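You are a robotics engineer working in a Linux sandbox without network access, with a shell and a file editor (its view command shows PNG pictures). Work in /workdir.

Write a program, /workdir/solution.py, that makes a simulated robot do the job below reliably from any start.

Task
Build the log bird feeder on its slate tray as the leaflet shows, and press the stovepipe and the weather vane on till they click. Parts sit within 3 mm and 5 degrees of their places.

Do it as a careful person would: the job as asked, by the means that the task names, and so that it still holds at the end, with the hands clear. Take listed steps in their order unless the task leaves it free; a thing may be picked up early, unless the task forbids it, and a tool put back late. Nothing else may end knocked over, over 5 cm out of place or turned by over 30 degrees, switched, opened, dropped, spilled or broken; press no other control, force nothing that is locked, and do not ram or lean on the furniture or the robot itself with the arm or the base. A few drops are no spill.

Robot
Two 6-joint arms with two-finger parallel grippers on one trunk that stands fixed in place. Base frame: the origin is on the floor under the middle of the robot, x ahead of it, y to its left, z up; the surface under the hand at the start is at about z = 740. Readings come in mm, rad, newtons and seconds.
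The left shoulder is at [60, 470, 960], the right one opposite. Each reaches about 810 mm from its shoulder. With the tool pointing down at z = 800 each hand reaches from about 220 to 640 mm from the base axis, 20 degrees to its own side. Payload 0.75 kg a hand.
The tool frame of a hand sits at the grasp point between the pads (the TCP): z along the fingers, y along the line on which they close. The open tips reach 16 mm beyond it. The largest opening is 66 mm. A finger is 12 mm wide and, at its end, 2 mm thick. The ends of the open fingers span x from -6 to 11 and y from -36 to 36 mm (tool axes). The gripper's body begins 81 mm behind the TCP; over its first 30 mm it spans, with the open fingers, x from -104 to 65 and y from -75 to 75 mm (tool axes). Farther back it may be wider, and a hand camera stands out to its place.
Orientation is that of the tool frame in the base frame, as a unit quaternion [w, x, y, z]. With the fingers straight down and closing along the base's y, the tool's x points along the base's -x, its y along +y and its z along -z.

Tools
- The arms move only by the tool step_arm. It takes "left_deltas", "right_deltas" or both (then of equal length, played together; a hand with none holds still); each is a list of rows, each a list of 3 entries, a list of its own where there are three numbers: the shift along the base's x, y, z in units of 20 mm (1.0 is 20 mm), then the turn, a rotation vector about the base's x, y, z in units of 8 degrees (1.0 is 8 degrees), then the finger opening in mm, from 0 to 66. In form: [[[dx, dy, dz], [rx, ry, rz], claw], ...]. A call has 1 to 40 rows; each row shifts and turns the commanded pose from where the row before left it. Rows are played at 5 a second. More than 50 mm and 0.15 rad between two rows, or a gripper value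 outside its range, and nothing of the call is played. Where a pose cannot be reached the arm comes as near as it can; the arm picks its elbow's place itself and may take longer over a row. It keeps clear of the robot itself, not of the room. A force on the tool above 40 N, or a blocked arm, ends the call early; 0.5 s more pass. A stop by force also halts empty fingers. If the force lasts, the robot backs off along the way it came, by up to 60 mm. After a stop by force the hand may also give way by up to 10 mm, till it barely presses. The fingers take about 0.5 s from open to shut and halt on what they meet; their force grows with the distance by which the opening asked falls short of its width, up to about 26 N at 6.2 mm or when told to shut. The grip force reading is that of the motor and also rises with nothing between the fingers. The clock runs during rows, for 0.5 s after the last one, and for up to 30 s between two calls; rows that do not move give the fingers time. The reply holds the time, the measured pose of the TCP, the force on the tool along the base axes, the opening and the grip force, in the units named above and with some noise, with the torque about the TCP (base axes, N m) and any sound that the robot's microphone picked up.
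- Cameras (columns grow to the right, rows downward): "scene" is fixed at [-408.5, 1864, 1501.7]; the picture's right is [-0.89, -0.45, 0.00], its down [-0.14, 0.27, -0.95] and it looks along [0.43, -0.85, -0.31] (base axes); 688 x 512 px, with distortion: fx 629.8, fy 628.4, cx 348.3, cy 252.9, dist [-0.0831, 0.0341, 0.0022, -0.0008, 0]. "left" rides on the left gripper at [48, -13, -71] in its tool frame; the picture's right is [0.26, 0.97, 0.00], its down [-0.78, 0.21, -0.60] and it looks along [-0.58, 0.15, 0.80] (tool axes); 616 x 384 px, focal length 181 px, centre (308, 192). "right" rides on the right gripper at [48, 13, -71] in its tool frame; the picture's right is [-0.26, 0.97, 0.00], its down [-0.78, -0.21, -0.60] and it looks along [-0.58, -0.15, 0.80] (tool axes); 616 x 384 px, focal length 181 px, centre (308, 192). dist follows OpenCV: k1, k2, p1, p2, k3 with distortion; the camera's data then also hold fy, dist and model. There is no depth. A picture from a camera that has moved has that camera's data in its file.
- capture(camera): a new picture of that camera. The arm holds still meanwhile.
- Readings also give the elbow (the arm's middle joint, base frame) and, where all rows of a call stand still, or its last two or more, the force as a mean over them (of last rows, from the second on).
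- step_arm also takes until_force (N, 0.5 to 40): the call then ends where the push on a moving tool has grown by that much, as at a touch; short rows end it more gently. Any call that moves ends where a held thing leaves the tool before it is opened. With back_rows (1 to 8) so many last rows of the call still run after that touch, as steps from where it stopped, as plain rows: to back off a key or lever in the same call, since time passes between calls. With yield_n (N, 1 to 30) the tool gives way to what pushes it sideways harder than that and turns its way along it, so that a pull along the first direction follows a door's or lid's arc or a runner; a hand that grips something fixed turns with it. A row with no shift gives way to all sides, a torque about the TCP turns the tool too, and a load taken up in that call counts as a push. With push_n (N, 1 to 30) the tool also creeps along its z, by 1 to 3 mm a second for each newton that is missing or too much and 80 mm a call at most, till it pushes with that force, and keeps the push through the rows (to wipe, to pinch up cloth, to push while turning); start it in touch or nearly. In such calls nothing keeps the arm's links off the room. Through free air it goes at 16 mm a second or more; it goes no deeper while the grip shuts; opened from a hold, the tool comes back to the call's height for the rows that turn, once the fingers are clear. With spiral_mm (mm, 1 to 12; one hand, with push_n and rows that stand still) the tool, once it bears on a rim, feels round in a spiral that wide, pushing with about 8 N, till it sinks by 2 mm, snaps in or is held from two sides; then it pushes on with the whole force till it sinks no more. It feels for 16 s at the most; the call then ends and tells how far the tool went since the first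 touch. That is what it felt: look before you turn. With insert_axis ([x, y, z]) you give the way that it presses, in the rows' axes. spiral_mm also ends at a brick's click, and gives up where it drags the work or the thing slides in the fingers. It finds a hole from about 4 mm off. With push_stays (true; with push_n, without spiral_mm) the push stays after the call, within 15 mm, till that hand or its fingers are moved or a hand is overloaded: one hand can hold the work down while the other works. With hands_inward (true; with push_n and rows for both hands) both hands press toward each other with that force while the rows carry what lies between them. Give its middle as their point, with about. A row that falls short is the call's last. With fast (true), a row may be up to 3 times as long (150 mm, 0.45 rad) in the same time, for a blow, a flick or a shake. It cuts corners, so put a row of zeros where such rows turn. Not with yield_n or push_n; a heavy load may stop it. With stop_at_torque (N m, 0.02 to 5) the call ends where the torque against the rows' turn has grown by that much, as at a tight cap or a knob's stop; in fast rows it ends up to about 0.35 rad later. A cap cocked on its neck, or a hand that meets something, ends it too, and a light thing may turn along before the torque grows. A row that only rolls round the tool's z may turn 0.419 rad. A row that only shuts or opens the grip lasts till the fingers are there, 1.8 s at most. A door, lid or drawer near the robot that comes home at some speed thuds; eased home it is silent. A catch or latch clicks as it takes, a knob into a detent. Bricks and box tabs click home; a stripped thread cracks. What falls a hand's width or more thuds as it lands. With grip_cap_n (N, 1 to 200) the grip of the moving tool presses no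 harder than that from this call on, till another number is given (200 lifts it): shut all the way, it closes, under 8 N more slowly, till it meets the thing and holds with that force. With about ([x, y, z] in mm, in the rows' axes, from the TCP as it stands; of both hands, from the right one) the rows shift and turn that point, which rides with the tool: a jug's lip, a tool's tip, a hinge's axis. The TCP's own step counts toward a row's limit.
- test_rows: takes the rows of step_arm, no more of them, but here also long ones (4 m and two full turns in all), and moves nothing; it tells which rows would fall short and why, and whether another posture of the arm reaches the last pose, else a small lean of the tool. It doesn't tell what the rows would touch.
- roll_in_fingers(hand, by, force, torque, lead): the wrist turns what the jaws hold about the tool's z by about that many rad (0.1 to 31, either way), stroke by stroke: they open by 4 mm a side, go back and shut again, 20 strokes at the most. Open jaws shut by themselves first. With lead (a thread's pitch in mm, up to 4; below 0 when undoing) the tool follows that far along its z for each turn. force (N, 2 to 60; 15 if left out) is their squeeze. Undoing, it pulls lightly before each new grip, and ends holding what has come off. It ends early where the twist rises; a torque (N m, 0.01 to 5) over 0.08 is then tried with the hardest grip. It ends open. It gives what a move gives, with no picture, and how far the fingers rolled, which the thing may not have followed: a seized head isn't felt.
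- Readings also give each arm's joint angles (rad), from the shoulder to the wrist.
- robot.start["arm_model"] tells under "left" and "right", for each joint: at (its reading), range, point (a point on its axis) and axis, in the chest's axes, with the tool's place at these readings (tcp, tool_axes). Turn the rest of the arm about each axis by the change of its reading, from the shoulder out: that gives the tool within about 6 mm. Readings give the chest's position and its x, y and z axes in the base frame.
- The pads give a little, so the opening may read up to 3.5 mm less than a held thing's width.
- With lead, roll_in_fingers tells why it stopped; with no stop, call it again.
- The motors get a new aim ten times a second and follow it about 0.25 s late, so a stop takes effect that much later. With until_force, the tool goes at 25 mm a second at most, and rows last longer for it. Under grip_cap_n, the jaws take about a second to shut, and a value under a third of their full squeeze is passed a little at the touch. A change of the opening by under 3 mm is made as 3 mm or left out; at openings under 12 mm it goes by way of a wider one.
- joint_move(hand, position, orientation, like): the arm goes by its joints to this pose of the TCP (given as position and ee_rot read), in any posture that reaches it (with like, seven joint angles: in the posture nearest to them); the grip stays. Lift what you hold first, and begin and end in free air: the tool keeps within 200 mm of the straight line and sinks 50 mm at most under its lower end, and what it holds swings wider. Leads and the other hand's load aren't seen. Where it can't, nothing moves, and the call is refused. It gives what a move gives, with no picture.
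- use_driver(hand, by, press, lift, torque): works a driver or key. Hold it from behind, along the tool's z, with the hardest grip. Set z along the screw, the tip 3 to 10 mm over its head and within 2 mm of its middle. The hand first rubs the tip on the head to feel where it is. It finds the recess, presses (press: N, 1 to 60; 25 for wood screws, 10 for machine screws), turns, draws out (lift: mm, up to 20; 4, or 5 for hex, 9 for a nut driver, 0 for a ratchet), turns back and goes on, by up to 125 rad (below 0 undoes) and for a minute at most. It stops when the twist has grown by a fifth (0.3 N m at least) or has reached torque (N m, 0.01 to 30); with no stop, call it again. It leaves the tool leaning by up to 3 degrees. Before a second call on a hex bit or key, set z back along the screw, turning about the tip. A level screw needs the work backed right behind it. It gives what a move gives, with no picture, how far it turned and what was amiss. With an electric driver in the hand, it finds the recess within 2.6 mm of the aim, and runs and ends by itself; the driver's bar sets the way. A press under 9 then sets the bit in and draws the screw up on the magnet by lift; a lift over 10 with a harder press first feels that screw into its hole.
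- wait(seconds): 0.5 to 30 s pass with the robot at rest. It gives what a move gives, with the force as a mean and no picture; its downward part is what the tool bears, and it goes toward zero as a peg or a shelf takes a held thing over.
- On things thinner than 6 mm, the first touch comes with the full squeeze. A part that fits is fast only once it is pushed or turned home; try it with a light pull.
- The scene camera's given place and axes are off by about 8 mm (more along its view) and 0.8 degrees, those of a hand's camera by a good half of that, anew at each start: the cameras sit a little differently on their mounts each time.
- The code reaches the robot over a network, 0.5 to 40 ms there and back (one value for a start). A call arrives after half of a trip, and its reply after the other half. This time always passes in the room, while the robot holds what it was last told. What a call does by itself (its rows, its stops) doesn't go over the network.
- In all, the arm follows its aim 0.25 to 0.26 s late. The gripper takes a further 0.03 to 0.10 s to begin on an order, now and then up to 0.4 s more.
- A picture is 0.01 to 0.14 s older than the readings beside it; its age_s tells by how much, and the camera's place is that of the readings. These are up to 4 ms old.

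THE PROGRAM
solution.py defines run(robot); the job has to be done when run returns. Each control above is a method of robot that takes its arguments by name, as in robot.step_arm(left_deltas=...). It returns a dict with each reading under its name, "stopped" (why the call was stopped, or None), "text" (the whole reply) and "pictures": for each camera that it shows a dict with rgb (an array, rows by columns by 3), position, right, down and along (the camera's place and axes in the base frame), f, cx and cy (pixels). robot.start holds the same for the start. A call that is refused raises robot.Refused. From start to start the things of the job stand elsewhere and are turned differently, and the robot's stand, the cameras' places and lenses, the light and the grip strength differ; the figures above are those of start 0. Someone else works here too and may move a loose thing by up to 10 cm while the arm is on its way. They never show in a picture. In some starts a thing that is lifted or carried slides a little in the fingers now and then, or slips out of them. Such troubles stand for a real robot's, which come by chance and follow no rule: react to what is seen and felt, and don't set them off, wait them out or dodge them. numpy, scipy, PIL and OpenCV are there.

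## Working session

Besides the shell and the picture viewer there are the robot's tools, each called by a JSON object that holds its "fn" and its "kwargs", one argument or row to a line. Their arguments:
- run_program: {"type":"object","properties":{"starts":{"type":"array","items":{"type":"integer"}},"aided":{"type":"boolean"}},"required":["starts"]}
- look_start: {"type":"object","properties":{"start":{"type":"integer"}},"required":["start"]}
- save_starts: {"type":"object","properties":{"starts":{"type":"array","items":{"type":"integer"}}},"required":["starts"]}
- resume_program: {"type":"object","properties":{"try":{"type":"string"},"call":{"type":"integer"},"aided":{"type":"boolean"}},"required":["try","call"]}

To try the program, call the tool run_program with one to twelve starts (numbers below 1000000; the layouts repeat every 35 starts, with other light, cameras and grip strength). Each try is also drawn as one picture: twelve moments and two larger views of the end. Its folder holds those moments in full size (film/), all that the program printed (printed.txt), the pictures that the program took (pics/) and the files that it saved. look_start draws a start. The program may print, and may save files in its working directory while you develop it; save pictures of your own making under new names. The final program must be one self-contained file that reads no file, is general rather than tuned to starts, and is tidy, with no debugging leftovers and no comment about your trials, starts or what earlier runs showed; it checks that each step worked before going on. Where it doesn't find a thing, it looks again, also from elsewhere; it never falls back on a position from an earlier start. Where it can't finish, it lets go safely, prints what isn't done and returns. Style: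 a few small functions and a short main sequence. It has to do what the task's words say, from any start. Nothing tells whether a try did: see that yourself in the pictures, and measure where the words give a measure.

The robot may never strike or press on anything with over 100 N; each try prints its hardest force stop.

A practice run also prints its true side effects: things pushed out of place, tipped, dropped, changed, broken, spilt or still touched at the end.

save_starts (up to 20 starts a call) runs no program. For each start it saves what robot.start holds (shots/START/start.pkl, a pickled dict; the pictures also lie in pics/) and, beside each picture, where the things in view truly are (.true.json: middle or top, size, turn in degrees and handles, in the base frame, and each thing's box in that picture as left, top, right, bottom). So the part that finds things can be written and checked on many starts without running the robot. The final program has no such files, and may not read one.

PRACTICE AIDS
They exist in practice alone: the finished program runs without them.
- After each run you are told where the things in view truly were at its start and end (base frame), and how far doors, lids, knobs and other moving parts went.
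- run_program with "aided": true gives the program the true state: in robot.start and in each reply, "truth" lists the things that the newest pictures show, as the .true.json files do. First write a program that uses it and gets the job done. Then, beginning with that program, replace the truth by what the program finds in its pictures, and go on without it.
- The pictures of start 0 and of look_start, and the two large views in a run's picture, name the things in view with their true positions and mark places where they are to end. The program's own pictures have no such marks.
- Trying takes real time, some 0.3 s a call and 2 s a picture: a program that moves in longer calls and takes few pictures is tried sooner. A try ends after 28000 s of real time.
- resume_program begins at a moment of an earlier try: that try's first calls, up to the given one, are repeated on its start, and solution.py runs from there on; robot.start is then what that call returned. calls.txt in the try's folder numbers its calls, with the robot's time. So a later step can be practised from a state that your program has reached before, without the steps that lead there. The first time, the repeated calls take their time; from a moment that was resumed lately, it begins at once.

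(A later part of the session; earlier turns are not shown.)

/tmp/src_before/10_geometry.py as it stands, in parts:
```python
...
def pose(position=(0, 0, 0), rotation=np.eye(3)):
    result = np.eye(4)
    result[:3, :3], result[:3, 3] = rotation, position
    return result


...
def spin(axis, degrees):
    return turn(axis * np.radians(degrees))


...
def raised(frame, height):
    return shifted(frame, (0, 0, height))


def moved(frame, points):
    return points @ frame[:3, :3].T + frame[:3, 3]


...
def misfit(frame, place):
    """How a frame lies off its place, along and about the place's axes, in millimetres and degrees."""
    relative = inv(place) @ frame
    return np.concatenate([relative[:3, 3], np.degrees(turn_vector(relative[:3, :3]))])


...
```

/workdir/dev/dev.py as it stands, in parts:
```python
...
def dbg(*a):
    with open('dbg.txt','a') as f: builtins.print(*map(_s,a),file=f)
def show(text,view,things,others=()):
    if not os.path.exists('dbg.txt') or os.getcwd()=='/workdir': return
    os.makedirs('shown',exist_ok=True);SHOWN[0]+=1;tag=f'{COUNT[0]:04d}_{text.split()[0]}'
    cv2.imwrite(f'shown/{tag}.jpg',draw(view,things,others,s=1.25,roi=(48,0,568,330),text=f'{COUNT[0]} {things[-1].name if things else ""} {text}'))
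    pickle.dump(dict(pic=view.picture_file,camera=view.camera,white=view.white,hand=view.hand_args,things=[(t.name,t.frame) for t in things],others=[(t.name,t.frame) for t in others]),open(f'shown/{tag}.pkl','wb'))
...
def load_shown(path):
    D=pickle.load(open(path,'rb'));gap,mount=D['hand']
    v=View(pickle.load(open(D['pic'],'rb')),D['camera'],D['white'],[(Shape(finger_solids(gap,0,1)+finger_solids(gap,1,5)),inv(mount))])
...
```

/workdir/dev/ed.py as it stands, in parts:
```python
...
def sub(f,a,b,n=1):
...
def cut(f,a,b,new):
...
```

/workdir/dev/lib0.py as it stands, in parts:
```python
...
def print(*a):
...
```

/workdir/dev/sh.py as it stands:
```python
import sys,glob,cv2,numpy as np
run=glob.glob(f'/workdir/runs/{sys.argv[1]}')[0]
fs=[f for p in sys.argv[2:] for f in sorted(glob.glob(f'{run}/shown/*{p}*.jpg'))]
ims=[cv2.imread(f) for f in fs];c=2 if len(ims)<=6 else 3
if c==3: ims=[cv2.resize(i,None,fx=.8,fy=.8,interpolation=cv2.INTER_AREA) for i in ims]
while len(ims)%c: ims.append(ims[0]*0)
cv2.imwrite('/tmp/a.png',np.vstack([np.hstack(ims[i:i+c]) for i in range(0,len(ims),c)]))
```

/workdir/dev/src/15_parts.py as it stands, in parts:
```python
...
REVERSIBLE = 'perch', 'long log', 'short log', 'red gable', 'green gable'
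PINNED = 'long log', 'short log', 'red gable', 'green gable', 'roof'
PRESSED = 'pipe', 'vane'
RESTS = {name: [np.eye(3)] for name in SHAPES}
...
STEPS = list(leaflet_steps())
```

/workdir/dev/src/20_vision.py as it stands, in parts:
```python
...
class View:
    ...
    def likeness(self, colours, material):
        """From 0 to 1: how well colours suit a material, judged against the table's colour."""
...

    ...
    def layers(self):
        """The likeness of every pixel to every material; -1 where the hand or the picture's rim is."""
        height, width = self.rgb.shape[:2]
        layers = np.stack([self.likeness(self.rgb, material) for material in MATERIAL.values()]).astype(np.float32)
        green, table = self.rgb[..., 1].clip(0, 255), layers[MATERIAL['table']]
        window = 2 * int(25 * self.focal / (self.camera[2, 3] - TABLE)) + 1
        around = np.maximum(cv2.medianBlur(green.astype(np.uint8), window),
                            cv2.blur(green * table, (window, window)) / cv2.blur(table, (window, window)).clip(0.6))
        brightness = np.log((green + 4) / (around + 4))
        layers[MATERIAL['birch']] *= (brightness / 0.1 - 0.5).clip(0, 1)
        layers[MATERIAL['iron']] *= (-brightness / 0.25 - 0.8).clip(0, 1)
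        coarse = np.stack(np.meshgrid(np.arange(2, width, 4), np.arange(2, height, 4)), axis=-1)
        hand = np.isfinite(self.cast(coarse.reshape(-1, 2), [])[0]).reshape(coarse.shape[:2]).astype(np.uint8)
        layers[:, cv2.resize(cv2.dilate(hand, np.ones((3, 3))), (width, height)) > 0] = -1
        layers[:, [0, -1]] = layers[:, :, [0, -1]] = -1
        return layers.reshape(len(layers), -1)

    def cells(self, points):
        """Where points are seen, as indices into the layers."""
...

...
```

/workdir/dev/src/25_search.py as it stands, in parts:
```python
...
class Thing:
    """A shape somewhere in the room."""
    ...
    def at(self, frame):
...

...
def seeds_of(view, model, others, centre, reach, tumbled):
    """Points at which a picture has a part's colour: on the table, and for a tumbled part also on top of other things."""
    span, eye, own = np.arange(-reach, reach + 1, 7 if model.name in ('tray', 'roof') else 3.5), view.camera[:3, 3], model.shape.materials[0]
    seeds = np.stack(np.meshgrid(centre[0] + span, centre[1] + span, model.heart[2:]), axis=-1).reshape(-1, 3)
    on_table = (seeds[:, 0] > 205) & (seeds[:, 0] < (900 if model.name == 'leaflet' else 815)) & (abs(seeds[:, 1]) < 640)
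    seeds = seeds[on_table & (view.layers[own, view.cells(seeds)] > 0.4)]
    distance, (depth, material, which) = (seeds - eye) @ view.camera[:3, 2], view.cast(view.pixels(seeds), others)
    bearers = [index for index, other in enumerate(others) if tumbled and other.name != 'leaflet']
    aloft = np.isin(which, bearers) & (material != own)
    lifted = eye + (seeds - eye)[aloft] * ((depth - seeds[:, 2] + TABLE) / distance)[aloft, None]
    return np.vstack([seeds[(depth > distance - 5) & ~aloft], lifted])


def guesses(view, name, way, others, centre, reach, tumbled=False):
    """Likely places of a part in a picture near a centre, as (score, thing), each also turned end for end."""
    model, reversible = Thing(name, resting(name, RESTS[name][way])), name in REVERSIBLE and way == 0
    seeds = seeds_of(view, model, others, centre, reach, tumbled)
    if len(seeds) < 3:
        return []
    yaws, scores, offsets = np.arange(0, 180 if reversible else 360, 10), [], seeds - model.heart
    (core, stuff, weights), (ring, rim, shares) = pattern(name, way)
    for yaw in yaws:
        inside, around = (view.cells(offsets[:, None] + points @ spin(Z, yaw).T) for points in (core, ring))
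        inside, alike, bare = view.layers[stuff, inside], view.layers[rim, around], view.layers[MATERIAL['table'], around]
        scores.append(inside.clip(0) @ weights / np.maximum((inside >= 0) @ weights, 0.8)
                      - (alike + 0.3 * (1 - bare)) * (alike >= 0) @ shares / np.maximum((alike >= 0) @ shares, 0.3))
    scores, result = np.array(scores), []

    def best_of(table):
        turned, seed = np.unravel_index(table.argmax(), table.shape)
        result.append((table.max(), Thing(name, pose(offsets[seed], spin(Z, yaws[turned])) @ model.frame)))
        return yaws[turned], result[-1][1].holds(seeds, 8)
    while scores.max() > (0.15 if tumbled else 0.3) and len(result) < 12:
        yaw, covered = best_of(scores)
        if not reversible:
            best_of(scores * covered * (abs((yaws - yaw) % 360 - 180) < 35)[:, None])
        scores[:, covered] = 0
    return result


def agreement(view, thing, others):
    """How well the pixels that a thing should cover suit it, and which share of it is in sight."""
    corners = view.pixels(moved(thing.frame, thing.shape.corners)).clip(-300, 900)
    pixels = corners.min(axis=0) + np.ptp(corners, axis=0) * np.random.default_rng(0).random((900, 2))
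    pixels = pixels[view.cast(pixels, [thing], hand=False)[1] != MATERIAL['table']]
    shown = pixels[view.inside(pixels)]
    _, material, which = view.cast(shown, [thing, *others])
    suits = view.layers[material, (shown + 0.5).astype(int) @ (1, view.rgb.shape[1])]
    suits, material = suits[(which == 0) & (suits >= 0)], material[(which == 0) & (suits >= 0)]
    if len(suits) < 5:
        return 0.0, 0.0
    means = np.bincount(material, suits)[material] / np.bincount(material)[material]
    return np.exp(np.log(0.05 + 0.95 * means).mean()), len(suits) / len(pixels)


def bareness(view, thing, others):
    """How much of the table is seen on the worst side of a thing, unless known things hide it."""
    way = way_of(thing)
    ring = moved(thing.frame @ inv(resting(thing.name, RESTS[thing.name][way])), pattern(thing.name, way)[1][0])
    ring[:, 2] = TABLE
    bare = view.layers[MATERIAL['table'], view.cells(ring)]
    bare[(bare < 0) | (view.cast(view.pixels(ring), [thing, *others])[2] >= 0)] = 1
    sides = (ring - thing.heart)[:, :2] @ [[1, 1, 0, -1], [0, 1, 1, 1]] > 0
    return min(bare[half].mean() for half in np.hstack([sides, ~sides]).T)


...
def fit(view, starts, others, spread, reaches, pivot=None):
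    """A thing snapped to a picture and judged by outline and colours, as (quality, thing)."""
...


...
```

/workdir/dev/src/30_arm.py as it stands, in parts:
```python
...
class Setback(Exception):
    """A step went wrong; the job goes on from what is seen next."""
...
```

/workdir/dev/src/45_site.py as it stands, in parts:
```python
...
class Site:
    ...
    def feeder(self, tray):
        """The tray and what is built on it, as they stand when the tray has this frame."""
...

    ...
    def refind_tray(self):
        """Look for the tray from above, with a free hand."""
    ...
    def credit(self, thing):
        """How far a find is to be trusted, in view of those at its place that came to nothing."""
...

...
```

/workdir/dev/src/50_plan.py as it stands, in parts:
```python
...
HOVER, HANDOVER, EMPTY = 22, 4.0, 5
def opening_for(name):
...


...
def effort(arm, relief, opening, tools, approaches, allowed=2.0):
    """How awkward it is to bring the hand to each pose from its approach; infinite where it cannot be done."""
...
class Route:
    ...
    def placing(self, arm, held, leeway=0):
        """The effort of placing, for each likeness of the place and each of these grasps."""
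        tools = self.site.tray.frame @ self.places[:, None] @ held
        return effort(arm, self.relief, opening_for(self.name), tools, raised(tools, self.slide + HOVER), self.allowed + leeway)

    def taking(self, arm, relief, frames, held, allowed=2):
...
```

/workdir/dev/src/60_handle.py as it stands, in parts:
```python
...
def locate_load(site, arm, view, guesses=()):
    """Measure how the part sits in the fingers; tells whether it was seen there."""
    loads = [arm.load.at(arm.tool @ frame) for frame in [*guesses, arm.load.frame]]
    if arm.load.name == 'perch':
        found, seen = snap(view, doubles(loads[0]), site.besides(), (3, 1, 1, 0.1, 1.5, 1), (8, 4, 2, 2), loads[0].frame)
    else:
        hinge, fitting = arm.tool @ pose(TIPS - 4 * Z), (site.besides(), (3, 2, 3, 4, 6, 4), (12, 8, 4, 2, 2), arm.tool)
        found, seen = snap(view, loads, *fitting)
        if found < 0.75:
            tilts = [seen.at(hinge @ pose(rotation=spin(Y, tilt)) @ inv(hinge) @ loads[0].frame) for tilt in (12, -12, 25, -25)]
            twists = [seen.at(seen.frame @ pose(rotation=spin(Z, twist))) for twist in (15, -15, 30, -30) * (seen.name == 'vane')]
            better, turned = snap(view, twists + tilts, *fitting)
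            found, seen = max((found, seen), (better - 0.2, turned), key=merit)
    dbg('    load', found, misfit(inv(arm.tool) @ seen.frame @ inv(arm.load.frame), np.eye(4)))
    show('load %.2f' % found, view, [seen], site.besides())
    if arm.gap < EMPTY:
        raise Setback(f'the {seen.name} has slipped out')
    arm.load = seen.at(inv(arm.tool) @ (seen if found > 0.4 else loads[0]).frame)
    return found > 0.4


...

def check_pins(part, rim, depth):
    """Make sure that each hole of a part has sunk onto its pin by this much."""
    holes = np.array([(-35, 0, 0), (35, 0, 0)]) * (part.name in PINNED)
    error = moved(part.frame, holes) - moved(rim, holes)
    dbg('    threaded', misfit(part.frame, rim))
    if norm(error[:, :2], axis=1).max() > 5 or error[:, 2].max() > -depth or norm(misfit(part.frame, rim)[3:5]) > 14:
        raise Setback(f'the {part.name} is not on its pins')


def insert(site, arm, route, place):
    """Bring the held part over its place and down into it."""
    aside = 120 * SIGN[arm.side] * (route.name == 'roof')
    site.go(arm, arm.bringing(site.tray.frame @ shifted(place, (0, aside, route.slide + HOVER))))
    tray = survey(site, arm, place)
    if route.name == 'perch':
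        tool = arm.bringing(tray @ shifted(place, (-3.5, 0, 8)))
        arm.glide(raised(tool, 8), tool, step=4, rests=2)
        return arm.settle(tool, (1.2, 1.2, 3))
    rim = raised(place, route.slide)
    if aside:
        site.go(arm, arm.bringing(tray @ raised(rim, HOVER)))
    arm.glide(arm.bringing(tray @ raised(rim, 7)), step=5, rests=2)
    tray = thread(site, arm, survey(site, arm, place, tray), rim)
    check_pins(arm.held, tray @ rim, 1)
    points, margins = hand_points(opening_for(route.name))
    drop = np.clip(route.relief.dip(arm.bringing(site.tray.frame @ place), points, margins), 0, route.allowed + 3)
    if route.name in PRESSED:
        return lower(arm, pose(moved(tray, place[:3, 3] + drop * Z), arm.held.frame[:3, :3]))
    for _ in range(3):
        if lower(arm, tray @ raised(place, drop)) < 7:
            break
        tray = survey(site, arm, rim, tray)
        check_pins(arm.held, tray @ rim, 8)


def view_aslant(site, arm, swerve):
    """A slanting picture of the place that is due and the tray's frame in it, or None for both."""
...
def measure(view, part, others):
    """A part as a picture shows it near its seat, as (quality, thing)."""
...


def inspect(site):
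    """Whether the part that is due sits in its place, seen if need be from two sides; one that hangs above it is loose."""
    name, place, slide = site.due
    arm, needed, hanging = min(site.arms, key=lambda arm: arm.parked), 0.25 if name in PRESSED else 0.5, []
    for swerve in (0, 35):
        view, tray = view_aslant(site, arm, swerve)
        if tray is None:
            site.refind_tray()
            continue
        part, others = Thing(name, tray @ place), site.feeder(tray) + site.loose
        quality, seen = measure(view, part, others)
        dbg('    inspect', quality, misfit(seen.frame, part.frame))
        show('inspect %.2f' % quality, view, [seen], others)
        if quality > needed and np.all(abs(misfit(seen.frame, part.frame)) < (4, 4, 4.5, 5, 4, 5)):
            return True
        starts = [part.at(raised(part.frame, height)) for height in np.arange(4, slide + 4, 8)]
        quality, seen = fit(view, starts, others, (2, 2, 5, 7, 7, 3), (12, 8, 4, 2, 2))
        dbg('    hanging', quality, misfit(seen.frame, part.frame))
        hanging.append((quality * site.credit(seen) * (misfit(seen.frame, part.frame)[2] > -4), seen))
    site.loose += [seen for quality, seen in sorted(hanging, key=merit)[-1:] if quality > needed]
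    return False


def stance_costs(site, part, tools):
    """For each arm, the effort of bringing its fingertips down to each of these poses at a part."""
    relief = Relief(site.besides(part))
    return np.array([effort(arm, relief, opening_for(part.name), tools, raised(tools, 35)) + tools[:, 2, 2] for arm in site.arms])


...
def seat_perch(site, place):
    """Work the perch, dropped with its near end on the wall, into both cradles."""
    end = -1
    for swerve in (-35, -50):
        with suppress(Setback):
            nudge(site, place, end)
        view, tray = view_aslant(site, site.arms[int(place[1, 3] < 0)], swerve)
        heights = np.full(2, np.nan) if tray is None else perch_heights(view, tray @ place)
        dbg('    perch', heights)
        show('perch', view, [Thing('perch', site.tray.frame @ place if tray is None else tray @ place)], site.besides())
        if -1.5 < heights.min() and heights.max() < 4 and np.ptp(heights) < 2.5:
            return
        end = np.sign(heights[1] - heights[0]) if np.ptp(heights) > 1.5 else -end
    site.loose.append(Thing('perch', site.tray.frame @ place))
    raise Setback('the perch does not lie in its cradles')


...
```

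```bash
cd /workdir; awk '/STEP 10 /{f=1} /STEP 14 /{f=0} f' runs/040_start1022/dbg.txt | cut -c1-110 | head -95
```

```text
STEP 10 long log call 375 t 1838 cpu 139
  start long log [646.9 330.9 750.8] left cost 4.8 grasp 0.7 direct
    look 1.08 [0.6 -1.1 1.7 -0.0 -0.4 0.3]
      settle [3.1 -2.4 2.4] 5.60
      settle [1.2 -1.2 2.2] 4.20
      settle [1.2 -0.1 1.4] 4.70
    gap 22.60 [-0.6 0.9 1.1 -0.2 -0.4 -0.2]
    load 1.14 [-0.6 1.0 -0.2 -0.5 -0.2 -0.4]
    load 1.08 [-0.2 -0.0 -0.0 1.4 0.2 0.9]
    sight 0.89 [-0.3 0.6 -0.1 0.3 -0.1 0.2]
    load 1.09 [-0.2 0.1 0.0 -0.3 0.2 -0.3]
    sight 0.99 [-0.6 -0.1 -0.2 0.2 -0.2 0.1]
    load 1.10 [0.2 -0.1 0.0 0.7 -0.1 0.6]
    sight 0.98 [-0.1 -0.6 -0.2 0.3 -0.2 -0.0]
      thread 0 [0.0 0.0 -8.0] [-0.3 0.8 -5.8]
    threaded [0.8 0.3 -5.8 -1.4 0.1 0.1]
      lower [0.4 2.0 10.4 -0.2 -0.5 0.1]
      lower [0.5 2.0 0.4 -0.3 -0.6 0.1]
    sight 0.94 [-0.4 0.3 -0.2 -0.0 -0.2 0.5]
    inspect 0.96 [0.4 0.1 -0.8 -0.6 0.0 -0.2]
STEP 11 long log call 395 t 1909 cpu 143
  start long log [480.0 362.6 751.2] left cost 8.7 grasp 4.1 staged
    look 1.04 [0.4 -0.9 1.6 -0.1 0.6 0.4]
      settle [3.0 -3.0 0.8] 10.40
      settle [2.8 -2.7 0.9] 7.90
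      settle [1.0 -1.2 1.1] 6.90
    gap 25.20 [-0.9 -0.6 0.8 0.0 0.1 0.2]
    load 0.97 [-0.5 -0.3 0.1 1.6 0.5 0.2]
    load 1.05 [-0.1 -0.2 -0.3 -1.2 0.3 -0.3]
    sight 0.77 [-1.6 -0.2 -0.5 0.3 -0.1 0.5]
    load 1.02 [-0.0 -0.1 -0.1 -0.5 0.1 -0.1]
    sight 0.75 [0.1 -0.5 -0.7 0.4 0.2 0.2]
    load 1.08 [0.5 0.3 -0.3 1.8 -3.7 0.4]
    sight 0.81 [0.4 -0.7 -0.7 0.4 0.1 -0.2]
      thread 0 [0.0 0.0 -8.0] [-1.3 -0.4 -2.8]
      thread 1 [0.9 0.3 -8.0] [-1.0 1.4 -5.0]
    load 1.00 [1.2 0.4 -0.3 1.9 -7.4 0.5]
    sight 0.79 [-0.2 -0.9 -0.6 0.5 -0.0 0.3]
    threaded [-0.5 -1.2 -5.3 2.2 6.2 2.4]
      lower [1.8 -2.2 24.7 -1.5 -1.1 0.6]
      lower [3.4 -3.5 19.7 -1.9 -1.6 0.3]
      lower [3.3 -3.4 19.5 -1.8 -1.5 0.2]
    load 0.40 [-1.5 -0.7 -1.7 -0.8 -1.0 0.1]
    sight 0.66 [0.2 -0.8 -0.6 0.5 -0.0 0.1]
    threaded [2.1 2.3 -18.6 0.6 -0.8 0.1]
      lower [4.1 -1.8 19.2 -1.8 -1.5 0.1]
      lower [3.9 -1.7 19.1 -1.5 -1.4 0.4]
    load 0.52 [-1.2 -0.3 -1.3 -0.4 1.2 0.5]
    sight 0.62 [0.6 -0.2 -0.6 0.2 -0.1 -0.5]
    threaded [1.8 2.3 -19.4 1.0 -2.1 -0.1]
      lower [3.1 -0.6 19.6 -1.5 -1.2 0.3]
    load 0.42 [1.4 0.1 -0.9 -1.1 -1.3 -0.4]
    sight 0.66 [-0.0 -0.4 -0.4 0.1 -0.2 -0.1]
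    threaded [2.6 1.7 -18.6 -0.3 -0.2 0.8]
    sight 0.86 [1.8 0.1 -0.4 -0.2 -0.1 -0.2]
    inspect 0.49 [0.6 -0.2 -2.5 -0.2 0.3 1.3]
    hanging 0.50 [0.8 -0.4 -3.0 -4.7 -1.4 1.8]
    sight 0.78 [-1.7 -0.2 -0.4 0.0 0.1 -0.3]
    inspect 0.77 [0.3 0.9 -1.9 0.1 1.4 1.7]
STEP 12 short log call 426 t 2073 cpu 155
  start short log [628.2 187.5 752.3] left cost 7.4 grasp 2.2 staged
    look 1.12 [1.4 1.0 -0.4 -0.0 -0.3 0.0]
      settle [2.7 -3.6 0.9] 4.90
      settle [2.2 -3.2 1.1] 4.80
      settle [0.3 -1.4 0.9] 3.40
    gap 22.70 [0.3 -1.5 1.7 0.0 0.2 -0.3]
    load 1.12 [-0.3 -3.4 0.4 -9.0 -0.1 2.8]
  stage [271.3 -76.9 751.8] 72.65
    load 1.11 [0.0 0.1 0.1 0.2 0.1 -0.1]
      settle [1.7 -3.2 1.8] 4.30
  start short log [269.6 -73.7 751.8] right cost 0.5 grasp 0.1 direct
    look 1.13 [-2.6 0.2 -0.5 0.1 -0.0 -0.1]
      settle [2.8 -1.0 0.1] 4.00
      settle [0.8 -0.3 0.5] 2.40
    gap 22.60 [-0.4 0.5 0.6 0.0 -0.1 -0.1]
    load 1.13 [-0.5 0.6 -0.6 0.3 0.0 0.2]
    load 1.13 [-0.1 -0.0 0.0 -0.1 0.0 -0.0]
    sight 0.79 [1.0 0.4 -0.1 0.1 -0.1 0.2]
    load 1.12 [0.0 -0.0 -0.0 -0.6 0.0 -0.1]
    sight 0.79 [-0.3 0.2 -0.1 0.0 -0.2 -0.0]
    load 1.10 [0.1 0.0 -0.1 0.3 -0.4 0.0]
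    sight 0.81 [0.1 0.4 -0.2 -0.1 -0.1 -0.0]
      thread 0 [0.0 0.0 -8.0] [-2.0 -0.8 -0.2]
      thread 1 [1.4 0.6 -8.0] [0.8 0.6 -6.9]
    load 1.11 [0.0 -0.1 0.0 -0.4 -0.2 -0.1]
    sight 0.84 [-0.5 -0.1 -0.1 -0.2 -0.0 0.0]
    threaded [0.1 -0.2 -6.8 0.2 0.0 -0.0]
      lower [0.9 -0.6 -0.4 0.2 -0.7 0.1]
    sight 0.75 [-0.3 0.4 -0.1 -0.3 -0.3 -0.5]
    inspect 1.01 [0.2 -0.8 -0.2 0.0 1.2 0.8]
STEP 13 short log call 460 t 2201 cpu 165
  start short log [715.0 349.2 752.3] left cost 9.6 grasp 4.1 staged
    look 1.13 [0.0 -0.3 0.2 0.3 0.1 -0.1]
      settle [4.0 -3.6 -1.0] 6.50
      settle [0.9 -2.7 -1.1] 6.80
```

```bash
cd /workdir; ls runs/040_start1022/shown | grep jpg | awk -F_ '$1>400 && $1<428' | tr '\n' ' '; python dev/sh.py 040_start1022 0406_load 0408_load 0411_load 0415_load 0424_inspect 0426_inspect
```

```text
0403_load.jpg 0405_load.jpg 0405_sight.jpg 0407_load.jpg 0407_sight.jpg 0409_load.jpg 0409_sight.jpg 0411_load.jpg 0411_sight.jpg 0415_load.jpg 0415_sight.jpg 0418_load.jpg 0418_sight.jpg 0420_load.jpg 0420_sight.jpg 0424_inspect.jpg 0424_sight.jpg 0426_inspect.jpg 0426_sight.jpg 
```

View /tmp/a.png

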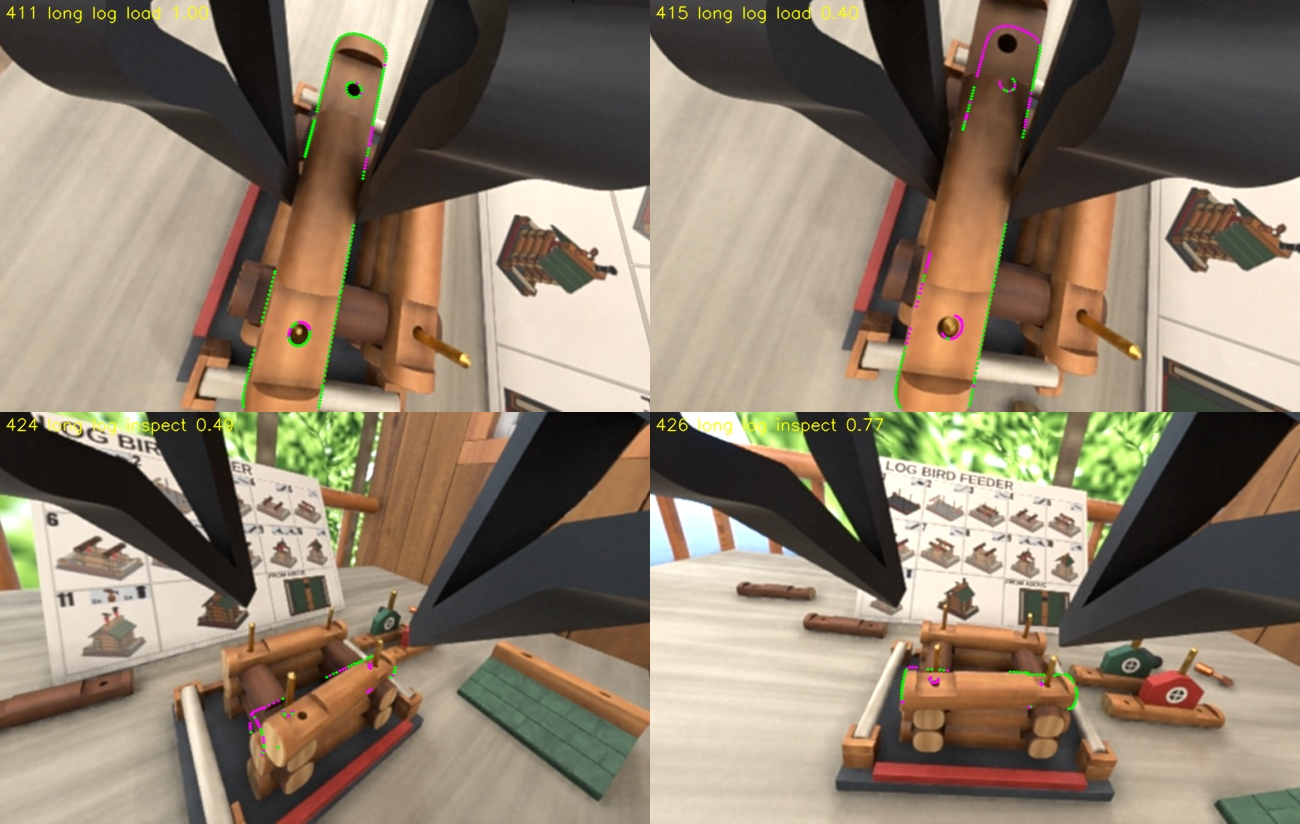

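```bash
cd /workdir; cat > /tmp/t2.py <<'E'
import glob,re,collections,numpy as np
D=collections.defaultdict(list);L=collections.defaultdict(list)
for f in glob.glob('/workdir/runs/03[789]_*/dbg.txt')+glob.glob('/workdir/runs/040_*/dbg.txt'):
    if '1022' in f: continue
    s=None;ls=open(f).read().splitlines();prev=None
    for i,l in enumerate(ls):
        if l.startswith('STEP'): s=l.split(' call')[0].split(' ',2)[2]
        if l.startswith('  start'): held=l.split('[')[0][8:].strip()
        if 'inspect' in l and i+1<len(ls) and 'hanging' not in ls[i+1]: D[s].append((float(l.split()[1]),*map(float,l.split('[')[1].split(']')[0].split())))
        if l.startswith('    load'): L[held].append(float(l.split()[1]))
np.set_printoptions(precision=2,suppress=True,linewidth=200)
for k,v in D.items():
    a=abs(np.array(v));print(k,len(a),'lowest',np.sort(a[:,0])[:12],'med',np.median(a[:,0]),'\n     max misfit',a[:,1:].max(0),'p98',np.percentile(a[:,1:],98,axis=0))
for k,v in L.items(): print('load',k,len(v),np.sort(v)[:14])
E
python /tmp/t2.py; cat dev/t_neg.py | head -40
```

```text
long log 155 lowest [0.7  0.71 0.74 0.75 0.77 0.77 0.78 0.79 0.79 0.8  0.8  0.81] med 0.9 
     max misfit [1.4 1.2 1.4 0.9 1.2 1. ] p98 [1.2  0.9  1.19 0.69 1.09 0.8 ]
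short log 154 lowest [0.69 0.72 0.76 0.81 0.82 0.83 0.85 0.85 0.88 0.88 0.88 0.88] med 1.01 
     max misfit [1.2 1.3 1.2 0.9 1.1 1.6] p98 [1.19 0.99 1.1  0.8  0.99 1.19]
green gable 25 lowest [0.65 0.74 0.75 0.77 0.78 0.79 0.8  0.8  0.82 0.82 0.83 0.83] med 0.84 
     max misfit [1.  1.4 1.6 0.6 0.6 0.7] p98 [0.95 1.21 1.5  0.6  0.6  0.6 ]
red gable 25 lowest [0.67 0.71 0.72 0.72 0.75 0.75 0.75 0.76 0.76 0.76 0.76 0.77] med 0.78 
     max misfit [1.2 1.1 2.4 0.5 1.1 1. ] p98 [1.15 1.1  2.16 0.5  0.91 0.9 ]
roof 25 lowest [0.66 0.67 0.68 0.72 0.74 0.75 0.75 0.75 0.75 0.76 0.76 0.77] med 0.77 
     max misfit [1.8 1.7 0.7 1.9 0.8 1.3] p98 [1.7  1.7  0.65 1.56 0.7  1.06]
load short log 777 [0.58 0.61 0.62 0.62 0.63 0.63 0.63 0.64 0.64 0.64 0.65 0.65 0.65 0.66]
load perch 136 [0.34 0.52 0.52 0.59 0.65 0.65 0.68 0.68 0.69 0.69 0.71 0.75 0.79 0.79]
load long log 766 [0.38 0.48 0.72 0.73 0.74 0.77 0.77 0.78 0.79 0.79 0.79 0.79 0.8  0.81]
load green gable 118 [0.67 0.69 0.69 0.78 0.78 0.79 0.8  0.8  0.8  0.82 0.82 0.82 0.82 0.84]
load red gable 115 [0.65 0.72 0.74 0.74 0.75 0.75 0.76 0.77 0.78 0.79 0.79 0.79 0.8  0.8 ]
load roof 126 [0.45 0.45 0.51 0.51 0.52 0.59 0.61 0.61 0.61 0.62 0.62 0.63 0.63 0.65]
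load pipe 188 [0.45 0.52 0.55 0.59 0.59 0.59 0.59 0.6  0.6  0.62 0.62 0.63 0.63 0.64]
load vane 192 [0.45 0.45 0.48 0.5  0.5  0.52 0.53 0.53 0.54 0.54 0.54 0.55 0.58 0.59]
import sys; sys.path.insert(0,'/workdir/dev')
from dev import *
import json
from multiprocessing import Pool
def one(f):
    v,T,O=load_shown(f);t=T[0];tray=[o for o in O if o.name=='tray'][0].frame
    built=[o for o in O if o.name!='tray' and Thing('tray',tray).holds(o.heart*(1,1,0)+(0,0,760),0) and o.name!='leaflet']
    k=len(built);name,place,slide=STEPS[k]
    if name!=t.name: return None
    res=[]
    for j in (k+1,k+2,k+3,k+4):
        if j>=len(STEPS): break
        n,p,s=STEPS[j]
        part=Thing(n,tray@p);others=O+[Thing(name,tray@place)]
        q,seen=measure(v,part,others);ok=np.all(abs(misfit(seen.frame,part.frame))<(4,4,4.5,5,4,5))
        h,_=fit(v,[part.at(raised(part.frame,x)) for x in np.arange(4,s+4,8)],others,(2,2,5,7,7,3),(12,8,4,2,2))
        res.append((n,q*ok,h,f[14:],j))
    return res
if __name__=='__main__':
    fs=sorted(glob.glob('/workdir/runs/037_start[12]*/shown/*inspect.pkl'))[::2]
    with Pool(2) as p: R=[x for r in p.map(one,fs) if r for x in r]
    for n in sorted({r[0] for r in R}):
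        for c in (1,2): print(n,'seat' if c==1 else 'hang',len([r for r in R if r[0]==n]),np.array(sorted([r[c] for r in R if r[0]==n])[::-1][:8]))
    print(sorted(R,key=lambda r:-r[2])[:3])
```

```bash
cd /workdir/dev; cat > e_.py <<'E'
from ed import *
sub('15_parts.py',"PINNED = 'long log', 'short log', 'red gable', 'green gable', 'roof'\n","PINNED = {'long log': 45, 'short log': 35, 'red gable': 45, 'green gable': 45, 'roof': 35}  # from the middle to each hole\n")
cut('60_handle.py','def check_pins','def insert','''def holes(name):
    return np.outer((-1, 1), PINNED.get(name, 0) * X)


def check_pins(part, rim, depth):
    """Make sure that each hole of a part has sunk onto its pin by this much."""
    error = moved(part.frame, holes(part.name)) - moved(rim, holes(part.name))
    dbg('    threaded', misfit(part.frame, rim))
    if norm(error[:, :2], axis=1).max() > 5 or error[:, 2].max() > -depth or norm(misfit(part.frame, rim)[3:5]) > 14:
        raise Setback(f'the {part.name} is not on its pins')


''')
sub('60_handle.py',"check_pins(arm.held, tray @ rim, 1)","check_pins(arm.held, tray @ rim, 2)")
sub('60_handle.py','''    arm.load = seen.at(inv(arm.tool) @ (seen if found > 0.4 else loads[0]).frame)
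    return found > 0.4
''','''    sure = found > (0.55 if 'log' in seen.name else 0.4)
    arm.load = seen.at(inv(arm.tool) @ (seen if sure else loads[0]).frame)
    return sure
''')
cut('60_handle.py','def inspect','def stance_costs','''def seated(seen, part):
    return np.all(abs(misfit(seen.frame, part.frame)) < (5 if part.name in PRESSED else (2.5, 2.5, 3, 3, 2.5, 2.5)))


def judge(view, part, others, slide):
    """What suits a picture best, as (quality, thing): a part in its seat, hanging above it, or with one end beside its pin."""
    quality, seen = measure(view, part, others)
    dbg('    inspect', quality, misfit(seen.frame, part.frame))
    if quality > (0.25 if part.name in PRESSED else 0.9) and seated(seen, part):
        return quality, seen
    frames = [raised(part.frame, height) for height in np.arange(4, slide + 4, 8)]
    frames += [part.frame @ pose(hole + 4 * Z, spin(Z, yaw)) @ pose(-hole) for hole, yaw in product(holes(part.name), (12, -12))]
    rival, stuck = fit(view, [part.at(frame) for frame in frames], others, (2, 2, 5, 7, 7, 3), (12, 8, 4, 2, 2))
    dbg('    rival', rival, misfit(stuck.frame, part.frame))
    return (rival, stuck) if rival > quality + 0.06 else (quality, seen)


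def inspect(site):
    """Whether the part that is due sits in its place, seen if need be from two sides; one that is stuck there is loose."""
    name, place, slide = site.due
    arm, needed, stuck = min(site.arms, key=lambda arm: arm.parked), 0.25 if name in PRESSED else 0.55, []
    for swerve in (0, 35):
        view, tray = view_aslant(site, arm, swerve)
        if tray is None:
            site.refind_tray()
            continue
        part, others = Thing(name, tray @ place), site.feeder(tray) + site.loose
        quality, seen = judge(view, part, others, slide)
        show('inspect %.2f' % quality, view, [seen], others)
        if seated(seen, part) and quality > max([needed, *map(merit, stuck)]):
            return True
        if not seated(seen, part) and misfit(seen.frame, part.frame)[2] > -4:
            dbg('    hanging', quality, misfit(seen.frame, part.frame))
            stuck.append((quality * site.credit(seen), seen))
    site.loose += [seen for quality, seen in sorted(stuck, key=merit)[-1:] if quality > needed]
    return False


''')
# the perch is not quite round
sub('50_plan.py','''        return effort(arm, self.relief, opening_for(self.name), tools, raised(tools, self.slide + HOVER), self.allowed + leeway)
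''','''        costs = effort(arm, self.relief, opening_for(self.name), tools, raised(tools, self.slide + HOVER), self.allowed + leeway)
        return costs + 4 * abs(tools[..., 2, 1]) * (self.name == 'perch')  # its flats should go in upright
''')
sub('60_handle.py','''    site.loose.append(Thing('perch', site.tray.frame @ place))
''','''    wedged = heights.min() > 3 and np.ptp(heights) < 2.5  # it then stands on edge
    site.loose.append(Thing('perch', site.tray.frame @ place @ pose(2 * Z, spin(X, -45 * np.sign(place[1, 3]) * wedged))))
''')
# smaller pictures in memory
sub('20_vision.py','''        """The likeness of every pixel to every material; -1 where the hand or the picture's rim is."""''','''        """The likeness of every pixel to every material, in hundredths; -1 where the hand or the picture's rim is."""''')
sub('20_vision.py','''        return layers.reshape(len(layers), -1)
''','''        return (100 * layers).astype(np.int8).reshape(len(layers), -1)

    def suits(self, materials, cells):
        return self.layers[materials, cells] * np.float32(0.01)
''')
sub('25_search.py',"(view.layers[own, view.cells(seeds)] > 0.4)","(view.suits(own, view.cells(seeds)) > 0.4)")
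sub('25_search.py',"view.layers[stuff, inside], view.layers[rim, around], view.layers[MATERIAL['table'], around]","view.suits(stuff, inside), view.suits(rim, around), view.suits(MATERIAL['table'], around)")
sub('25_search.py',"view.layers[material, (shown + 0.5).astype(int) @ (1, view.rgb.shape[1])]","view.suits(material, (shown + 0.5).astype(int) @ (1, view.rgb.shape[1]))")
sub('25_search.py',"view.layers[MATERIAL['table'], view.cells(ring)]","view.suits(MATERIAL['table'], view.cells(ring))")
sub('20_vision.py',"layers = np.stack([self.likeness(self.rgb, material) for material in MATERIAL.values()]).astype(np.float32)","layers = np.stack([self.likeness(self.rgb, material).astype(np.float32) for material in MATERIAL.values()])")
E
python e_.py; grep -n "layers\[" src/25* src/4* src/5* src/6*; cd ..; cat > dev/t_judge.py <<'E'
import sys; sys.path.insert(0,'/workdir/dev')
from dev import *
import dev
from multiprocessing import Pool
dev.dbg=lambda *a:0
def one(f):
    v,T,O=load_shown(f);t=T[0];tray=[o for o in O if o.name=='tray'][0].frame
    if t.name not in PINNED: return None
    c=[(norm((tray@p)[:3,3]-t.frame[:3,3]),p,s) for n,p,s in STEPS if n==t.name];_,p,s=min(c,key=merit)
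    part=Thing(t.name,tray@p);q,seen=judge(v,part,O,s)
    return (f[14:-12],t.name,round(q,2),bool(seated(seen,part)),misfit(seen.frame,part.frame).round(1))
if __name__=='__main__':
    fs=sorted(f for a in sys.argv[1:] for f in glob.glob(f'/workdir/runs/{a}/shown/*inspect.pkl'))
    with Pool(2) as p: R=[r for r in p.map(one,fs) if r]
    print(len(R))
    for r in R:
        if (not r[3] and r[2]>0.4) or (r[3] and 0.4<r[2]<0.68): print(*r)
E
OMP_NUM_THREADS=1 timeout 570 python dev/t_judge.py '039_*' '040_*' '038_start2[2-5]'
```

```text
255
038_start22/shown/0140 long log 1.02 False [ 0.9  0.4 72.  -4.1  7.1 -0.3]
038_start22/shown/0142 long log 1.05 False [ 0.3 -0.1 71.1 -3.   7.2 -0.7]
039_start31/shown/0468 roof 0.66 True [-0.4 -0.6 -0.6  1.1 -0.1 -0.4]
039_start9/shown/0287 long log 0.52 False [-1.   0.5 55.2  0.1  0.9 -0.2]
040_start1022/shown/0424 long log 1.0 False [ 0.2  8.   4.1  0.6 -3.8  9.1]
040_start1022/shown/0426 long log 0.86 False [-0.9  9.   3.9  2.5 -4.8 11. ]
040_start1022/shown/0495 short log 1.09 False [ 0.4  0.5  6.   1.3  7.2 -1.2]
040_start1022/shown/0497 short log 0.95 False [ 7.4 -1.5 -0.6  0.9  5.2  0.1]
040_start1022/shown/0535 short log 1.03 False [ 0.4  0.1  5.9  0.9  7.2 -0.3]
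040_start1022/shown/0537 short log 1.0 False [ 7.1 -1.7 -0.5  0.5  5.1  1. ]
040_start1022/shown/0558 short log 1.02 False [ 0.5  0.2  5.7  0.5  6.9 -0.5]
040_start1022/shown/0560 short log 0.98 False [ 0.2 -0.3  5.7 -0.8  7.3  0.1]
040_start1022/shown/0610 short log 1.0 False [0.4 1.  5.8 1.9 7.  0.4]
040_start1022/shown/0612 short log 1.03 False [ 7.1 -1.2 -0.7  0.5  5.2  1.5]
040_start1022/shown/0635 short log 1.03 False [ 0.6  0.8  5.9  1.7  6.9 -0.1]
040_start1022/shown/0637 short log 1.06 False [-0.1  0.3  5.9 -0.4  6.8  0.3]
040_start1022/shown/0660 short log 1.01 False [ 0.1  1.5  6.9  0.7  7.3 -0.5]
040_start1022/shown/0714 green gable 0.93 False [-0.1 -0.5  0.9  6.  -0.8  0.1]
040_start1022/shown/0716 green gable 0.87 False [-0.3 -0.8  0.9  3.6 -0.4 -0.4]
040_start1022/shown/0768 red gable 0.84 False [-0.8 -1.3  5.8  3.5 -5.5  0.4]
040_start1022/shown/0770 red gable 0.89 False [-0.1 -0.4  6.2  2.5 -5.2 -0.2]
040_start1022/shown/0922 red gable 0.85 False [-0.8 -0.7  6.3  6.9 -4.4 -0.1]
040_start1022/shown/0924 red gable 0.91 False [-0.4 -0.2  6.2  3.8 -4.8 -0.2]
040_start1022/shown/0947 red gable 1.0 False [ 1.2 -0.9  6.1  6.8 -4.9 -0.1]
040_start1022/shown/0949 red gable 0.87 False [ 0.8 -0.7  5.5  6.2 -4.7 -0.4]
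040_start34/shown/0432 green gable 0.65 True [-0.4 -0.  -1.3  0.1  0.2  0.2]
040_start34/shown/0452 red gable 0.67 True [-0.  -0.3 -1.9 -0.1  0.2  0.7]
040_start34/shown/0476 roof 0.67 True [-1.6 -0.7 -0.4  1.9 -0.1  0.2]
```

```bash
cd /workdir; awk '/STEP 1 /{f=1} f' runs/040_start1026/dbg.txt | cut -c1-150 | grep -v -E "sight|inspect|hanging" | head -64;  ls runs/040_start1026/shown | grep -E "pick.jpg" | tr '\n' ' '
```

```text
STEP 1 perch call 84 t 1016 cpu 94
  start perch [656.6 -76.2 746.0] right cost 18.6 grasp 11.6 staged
    look 0.41 [0.8 -1.3 -0.0 -0.0 -0.0 -0.3]
    refound perch [689.3 34.9 745.9] 0.44
    lost perch [656.6 -76.2 746.0]
  SETBACK the perch is not where it was
   search perch 1 ((0.44 (656.00 -76.00)))
   search perch 1 ((0.55 (658.00 -73.00)))
  start perch [658.4 -73.3 745.8] right cost 17.8 grasp 10.2 staged
    look 0.69 [-2.6 -1.1 -2.0 0.0 0.1 0.8]
      settle [1.8 0.8 -4.6] 9.50
      settle [-0.4 -0.3 -4.7] 10.10
      settle [-2.2 -1.4 -4.5] 4.10
      [103] stopped=stopped in row 4 (right hand): the held thing left the tool; the commanded pose is now the measured one
  SETBACK stopped in row 4 (right hand): the held thing left the tool; the commanded pose is now the measured one
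  start perch [659.7 -75.8 746.1] right cost 17.8 grasp 9.1 staged
    look 0.06 [7.3 -3.2 0.2 -0.0 -0.0 -1.7]
    refound perch [693.5 36.2 746.7] 0.59
  SETBACK the perch is not where it was
  start perch [693.5 36.2 746.7] left cost inf grasp 0.0 direct
  start perch [693.5 36.2 746.7] left cost inf grasp 0.0 direct
  start perch [693.5 36.2 746.7] left cost inf grasp 0.0 direct
    lost perch [693.5 36.2 746.7]
  SETBACK no perch can be reached
   search perch 1 ((0.51 (676.00 -81.00)) (0.49 (680.00 -155.00)))
  start perch [676.2 -80.7 742.9] left cost inf grasp 0.0 direct
  start perch [676.2 -80.7 742.9] left cost inf grasp 0.0 direct
  start perch [676.2 -80.7 742.9] left cost inf grasp 0.0 direct
    lost perch [676.2 -80.7 742.9]
  SETBACK no perch can be reached
   search perch 1 ((0.32 (671.00 -77.00)) (0.21 (544.00 118.00)))
   search perch 1 ((0.46 (674.00 -74.00)))
   search perch 14 ((0.34 (675.00 -80.00)) (0.23 (477.00 -207.00)))
   search perch 14 ((0.40 (673.00 -72.00)) (0.21 (281.00 58.00)))
   search perch 14 ((0.35 (672.00 -74.00)) (0.36 (418.00 628.00)))
  start perch [418.5 628.4 746.4] left cost 0.0 grasp 0.0 direct
    look 0.09 [-10.7 10.0 7.0 0.1 -2.5 -0.8]
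    refound perch [507.5 640.3 746.1] 0.30
    lost perch [418.5 628.4 746.4]
  SETBACK the perch is not where it was
   search perch 1 ((0.32 (563.00 641.00)))
   search perch 1 ((0.23 (485.00 415.00)) (0.22 (594.00 412.00)))
   search perch 14 ((0.34 (673.00 -72.00)) (0.28 (457.00 579.00)))
   search perch 14 ((0.39 (674.00 -70.00)))
   search perch 14 ((0.36 (674.00 -72.00)) (0.32 (418.00 628.00)))
  start perch [673.7 -72.0 746.0] left cost inf grasp 0.0 direct
  start perch [673.7 -72.0 746.0] right cost 16.9 grasp 10.2 staged
  start green gable [565.8 -224.3 751.9] right cost 7.1 grasp 0.0 staged
    look 0.99 [1.1 0.6 0.5 0.1 -0.1 -0.2]
      settle [-0.0 -1.0 -1.0] 3.10
    gap 10.80 [0.9 -0.0 -0.6 0.0 0.1 -0.1]
    load 1.04 [0.8 -0.4 1.0 0.0 0.7 0.2]
  stage [274.6 -108.6 751.8] 169.68
    load 1.06 [0.2 0.3 -0.9 -0.2 -0.3 -0.3]
      settle [0.3 -2.1 -1.3] 11.60
  start perch [673.7 -72.0 746.0] right cost 16.9 grasp 10.2 staged
    look 0.68 [-0.4 -0.5 -1.8 0.0 0.1 -0.5]
      settle [-1.7 -0.9 -4.9] 8.80
      settle [-2.0 -1.0 -4.6] 12.10
      settle [0.3 0.8 -2.4] -7.30
    gap 0.00 [2.0 1.9 -5.9 -0.3 0.4 0.0]
  SETBACK the fingers missed the perch
  start perch [674.2 -72.3 746.0] right cost 18.5 grasp 10.2 staged
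    look 0.48 [-7.0 -0.5 1.3 -0.0 0.0 8.1]
0066_pick.jpg 0086_pick.jpg 0098_pick.jpg 0108_pick.jpg 0220_pick.jpg 0320_pick.jpg 0331_pick.jpg 0340_pick.jpg 0349_pick.jpg 0449_pick.jpg 
```

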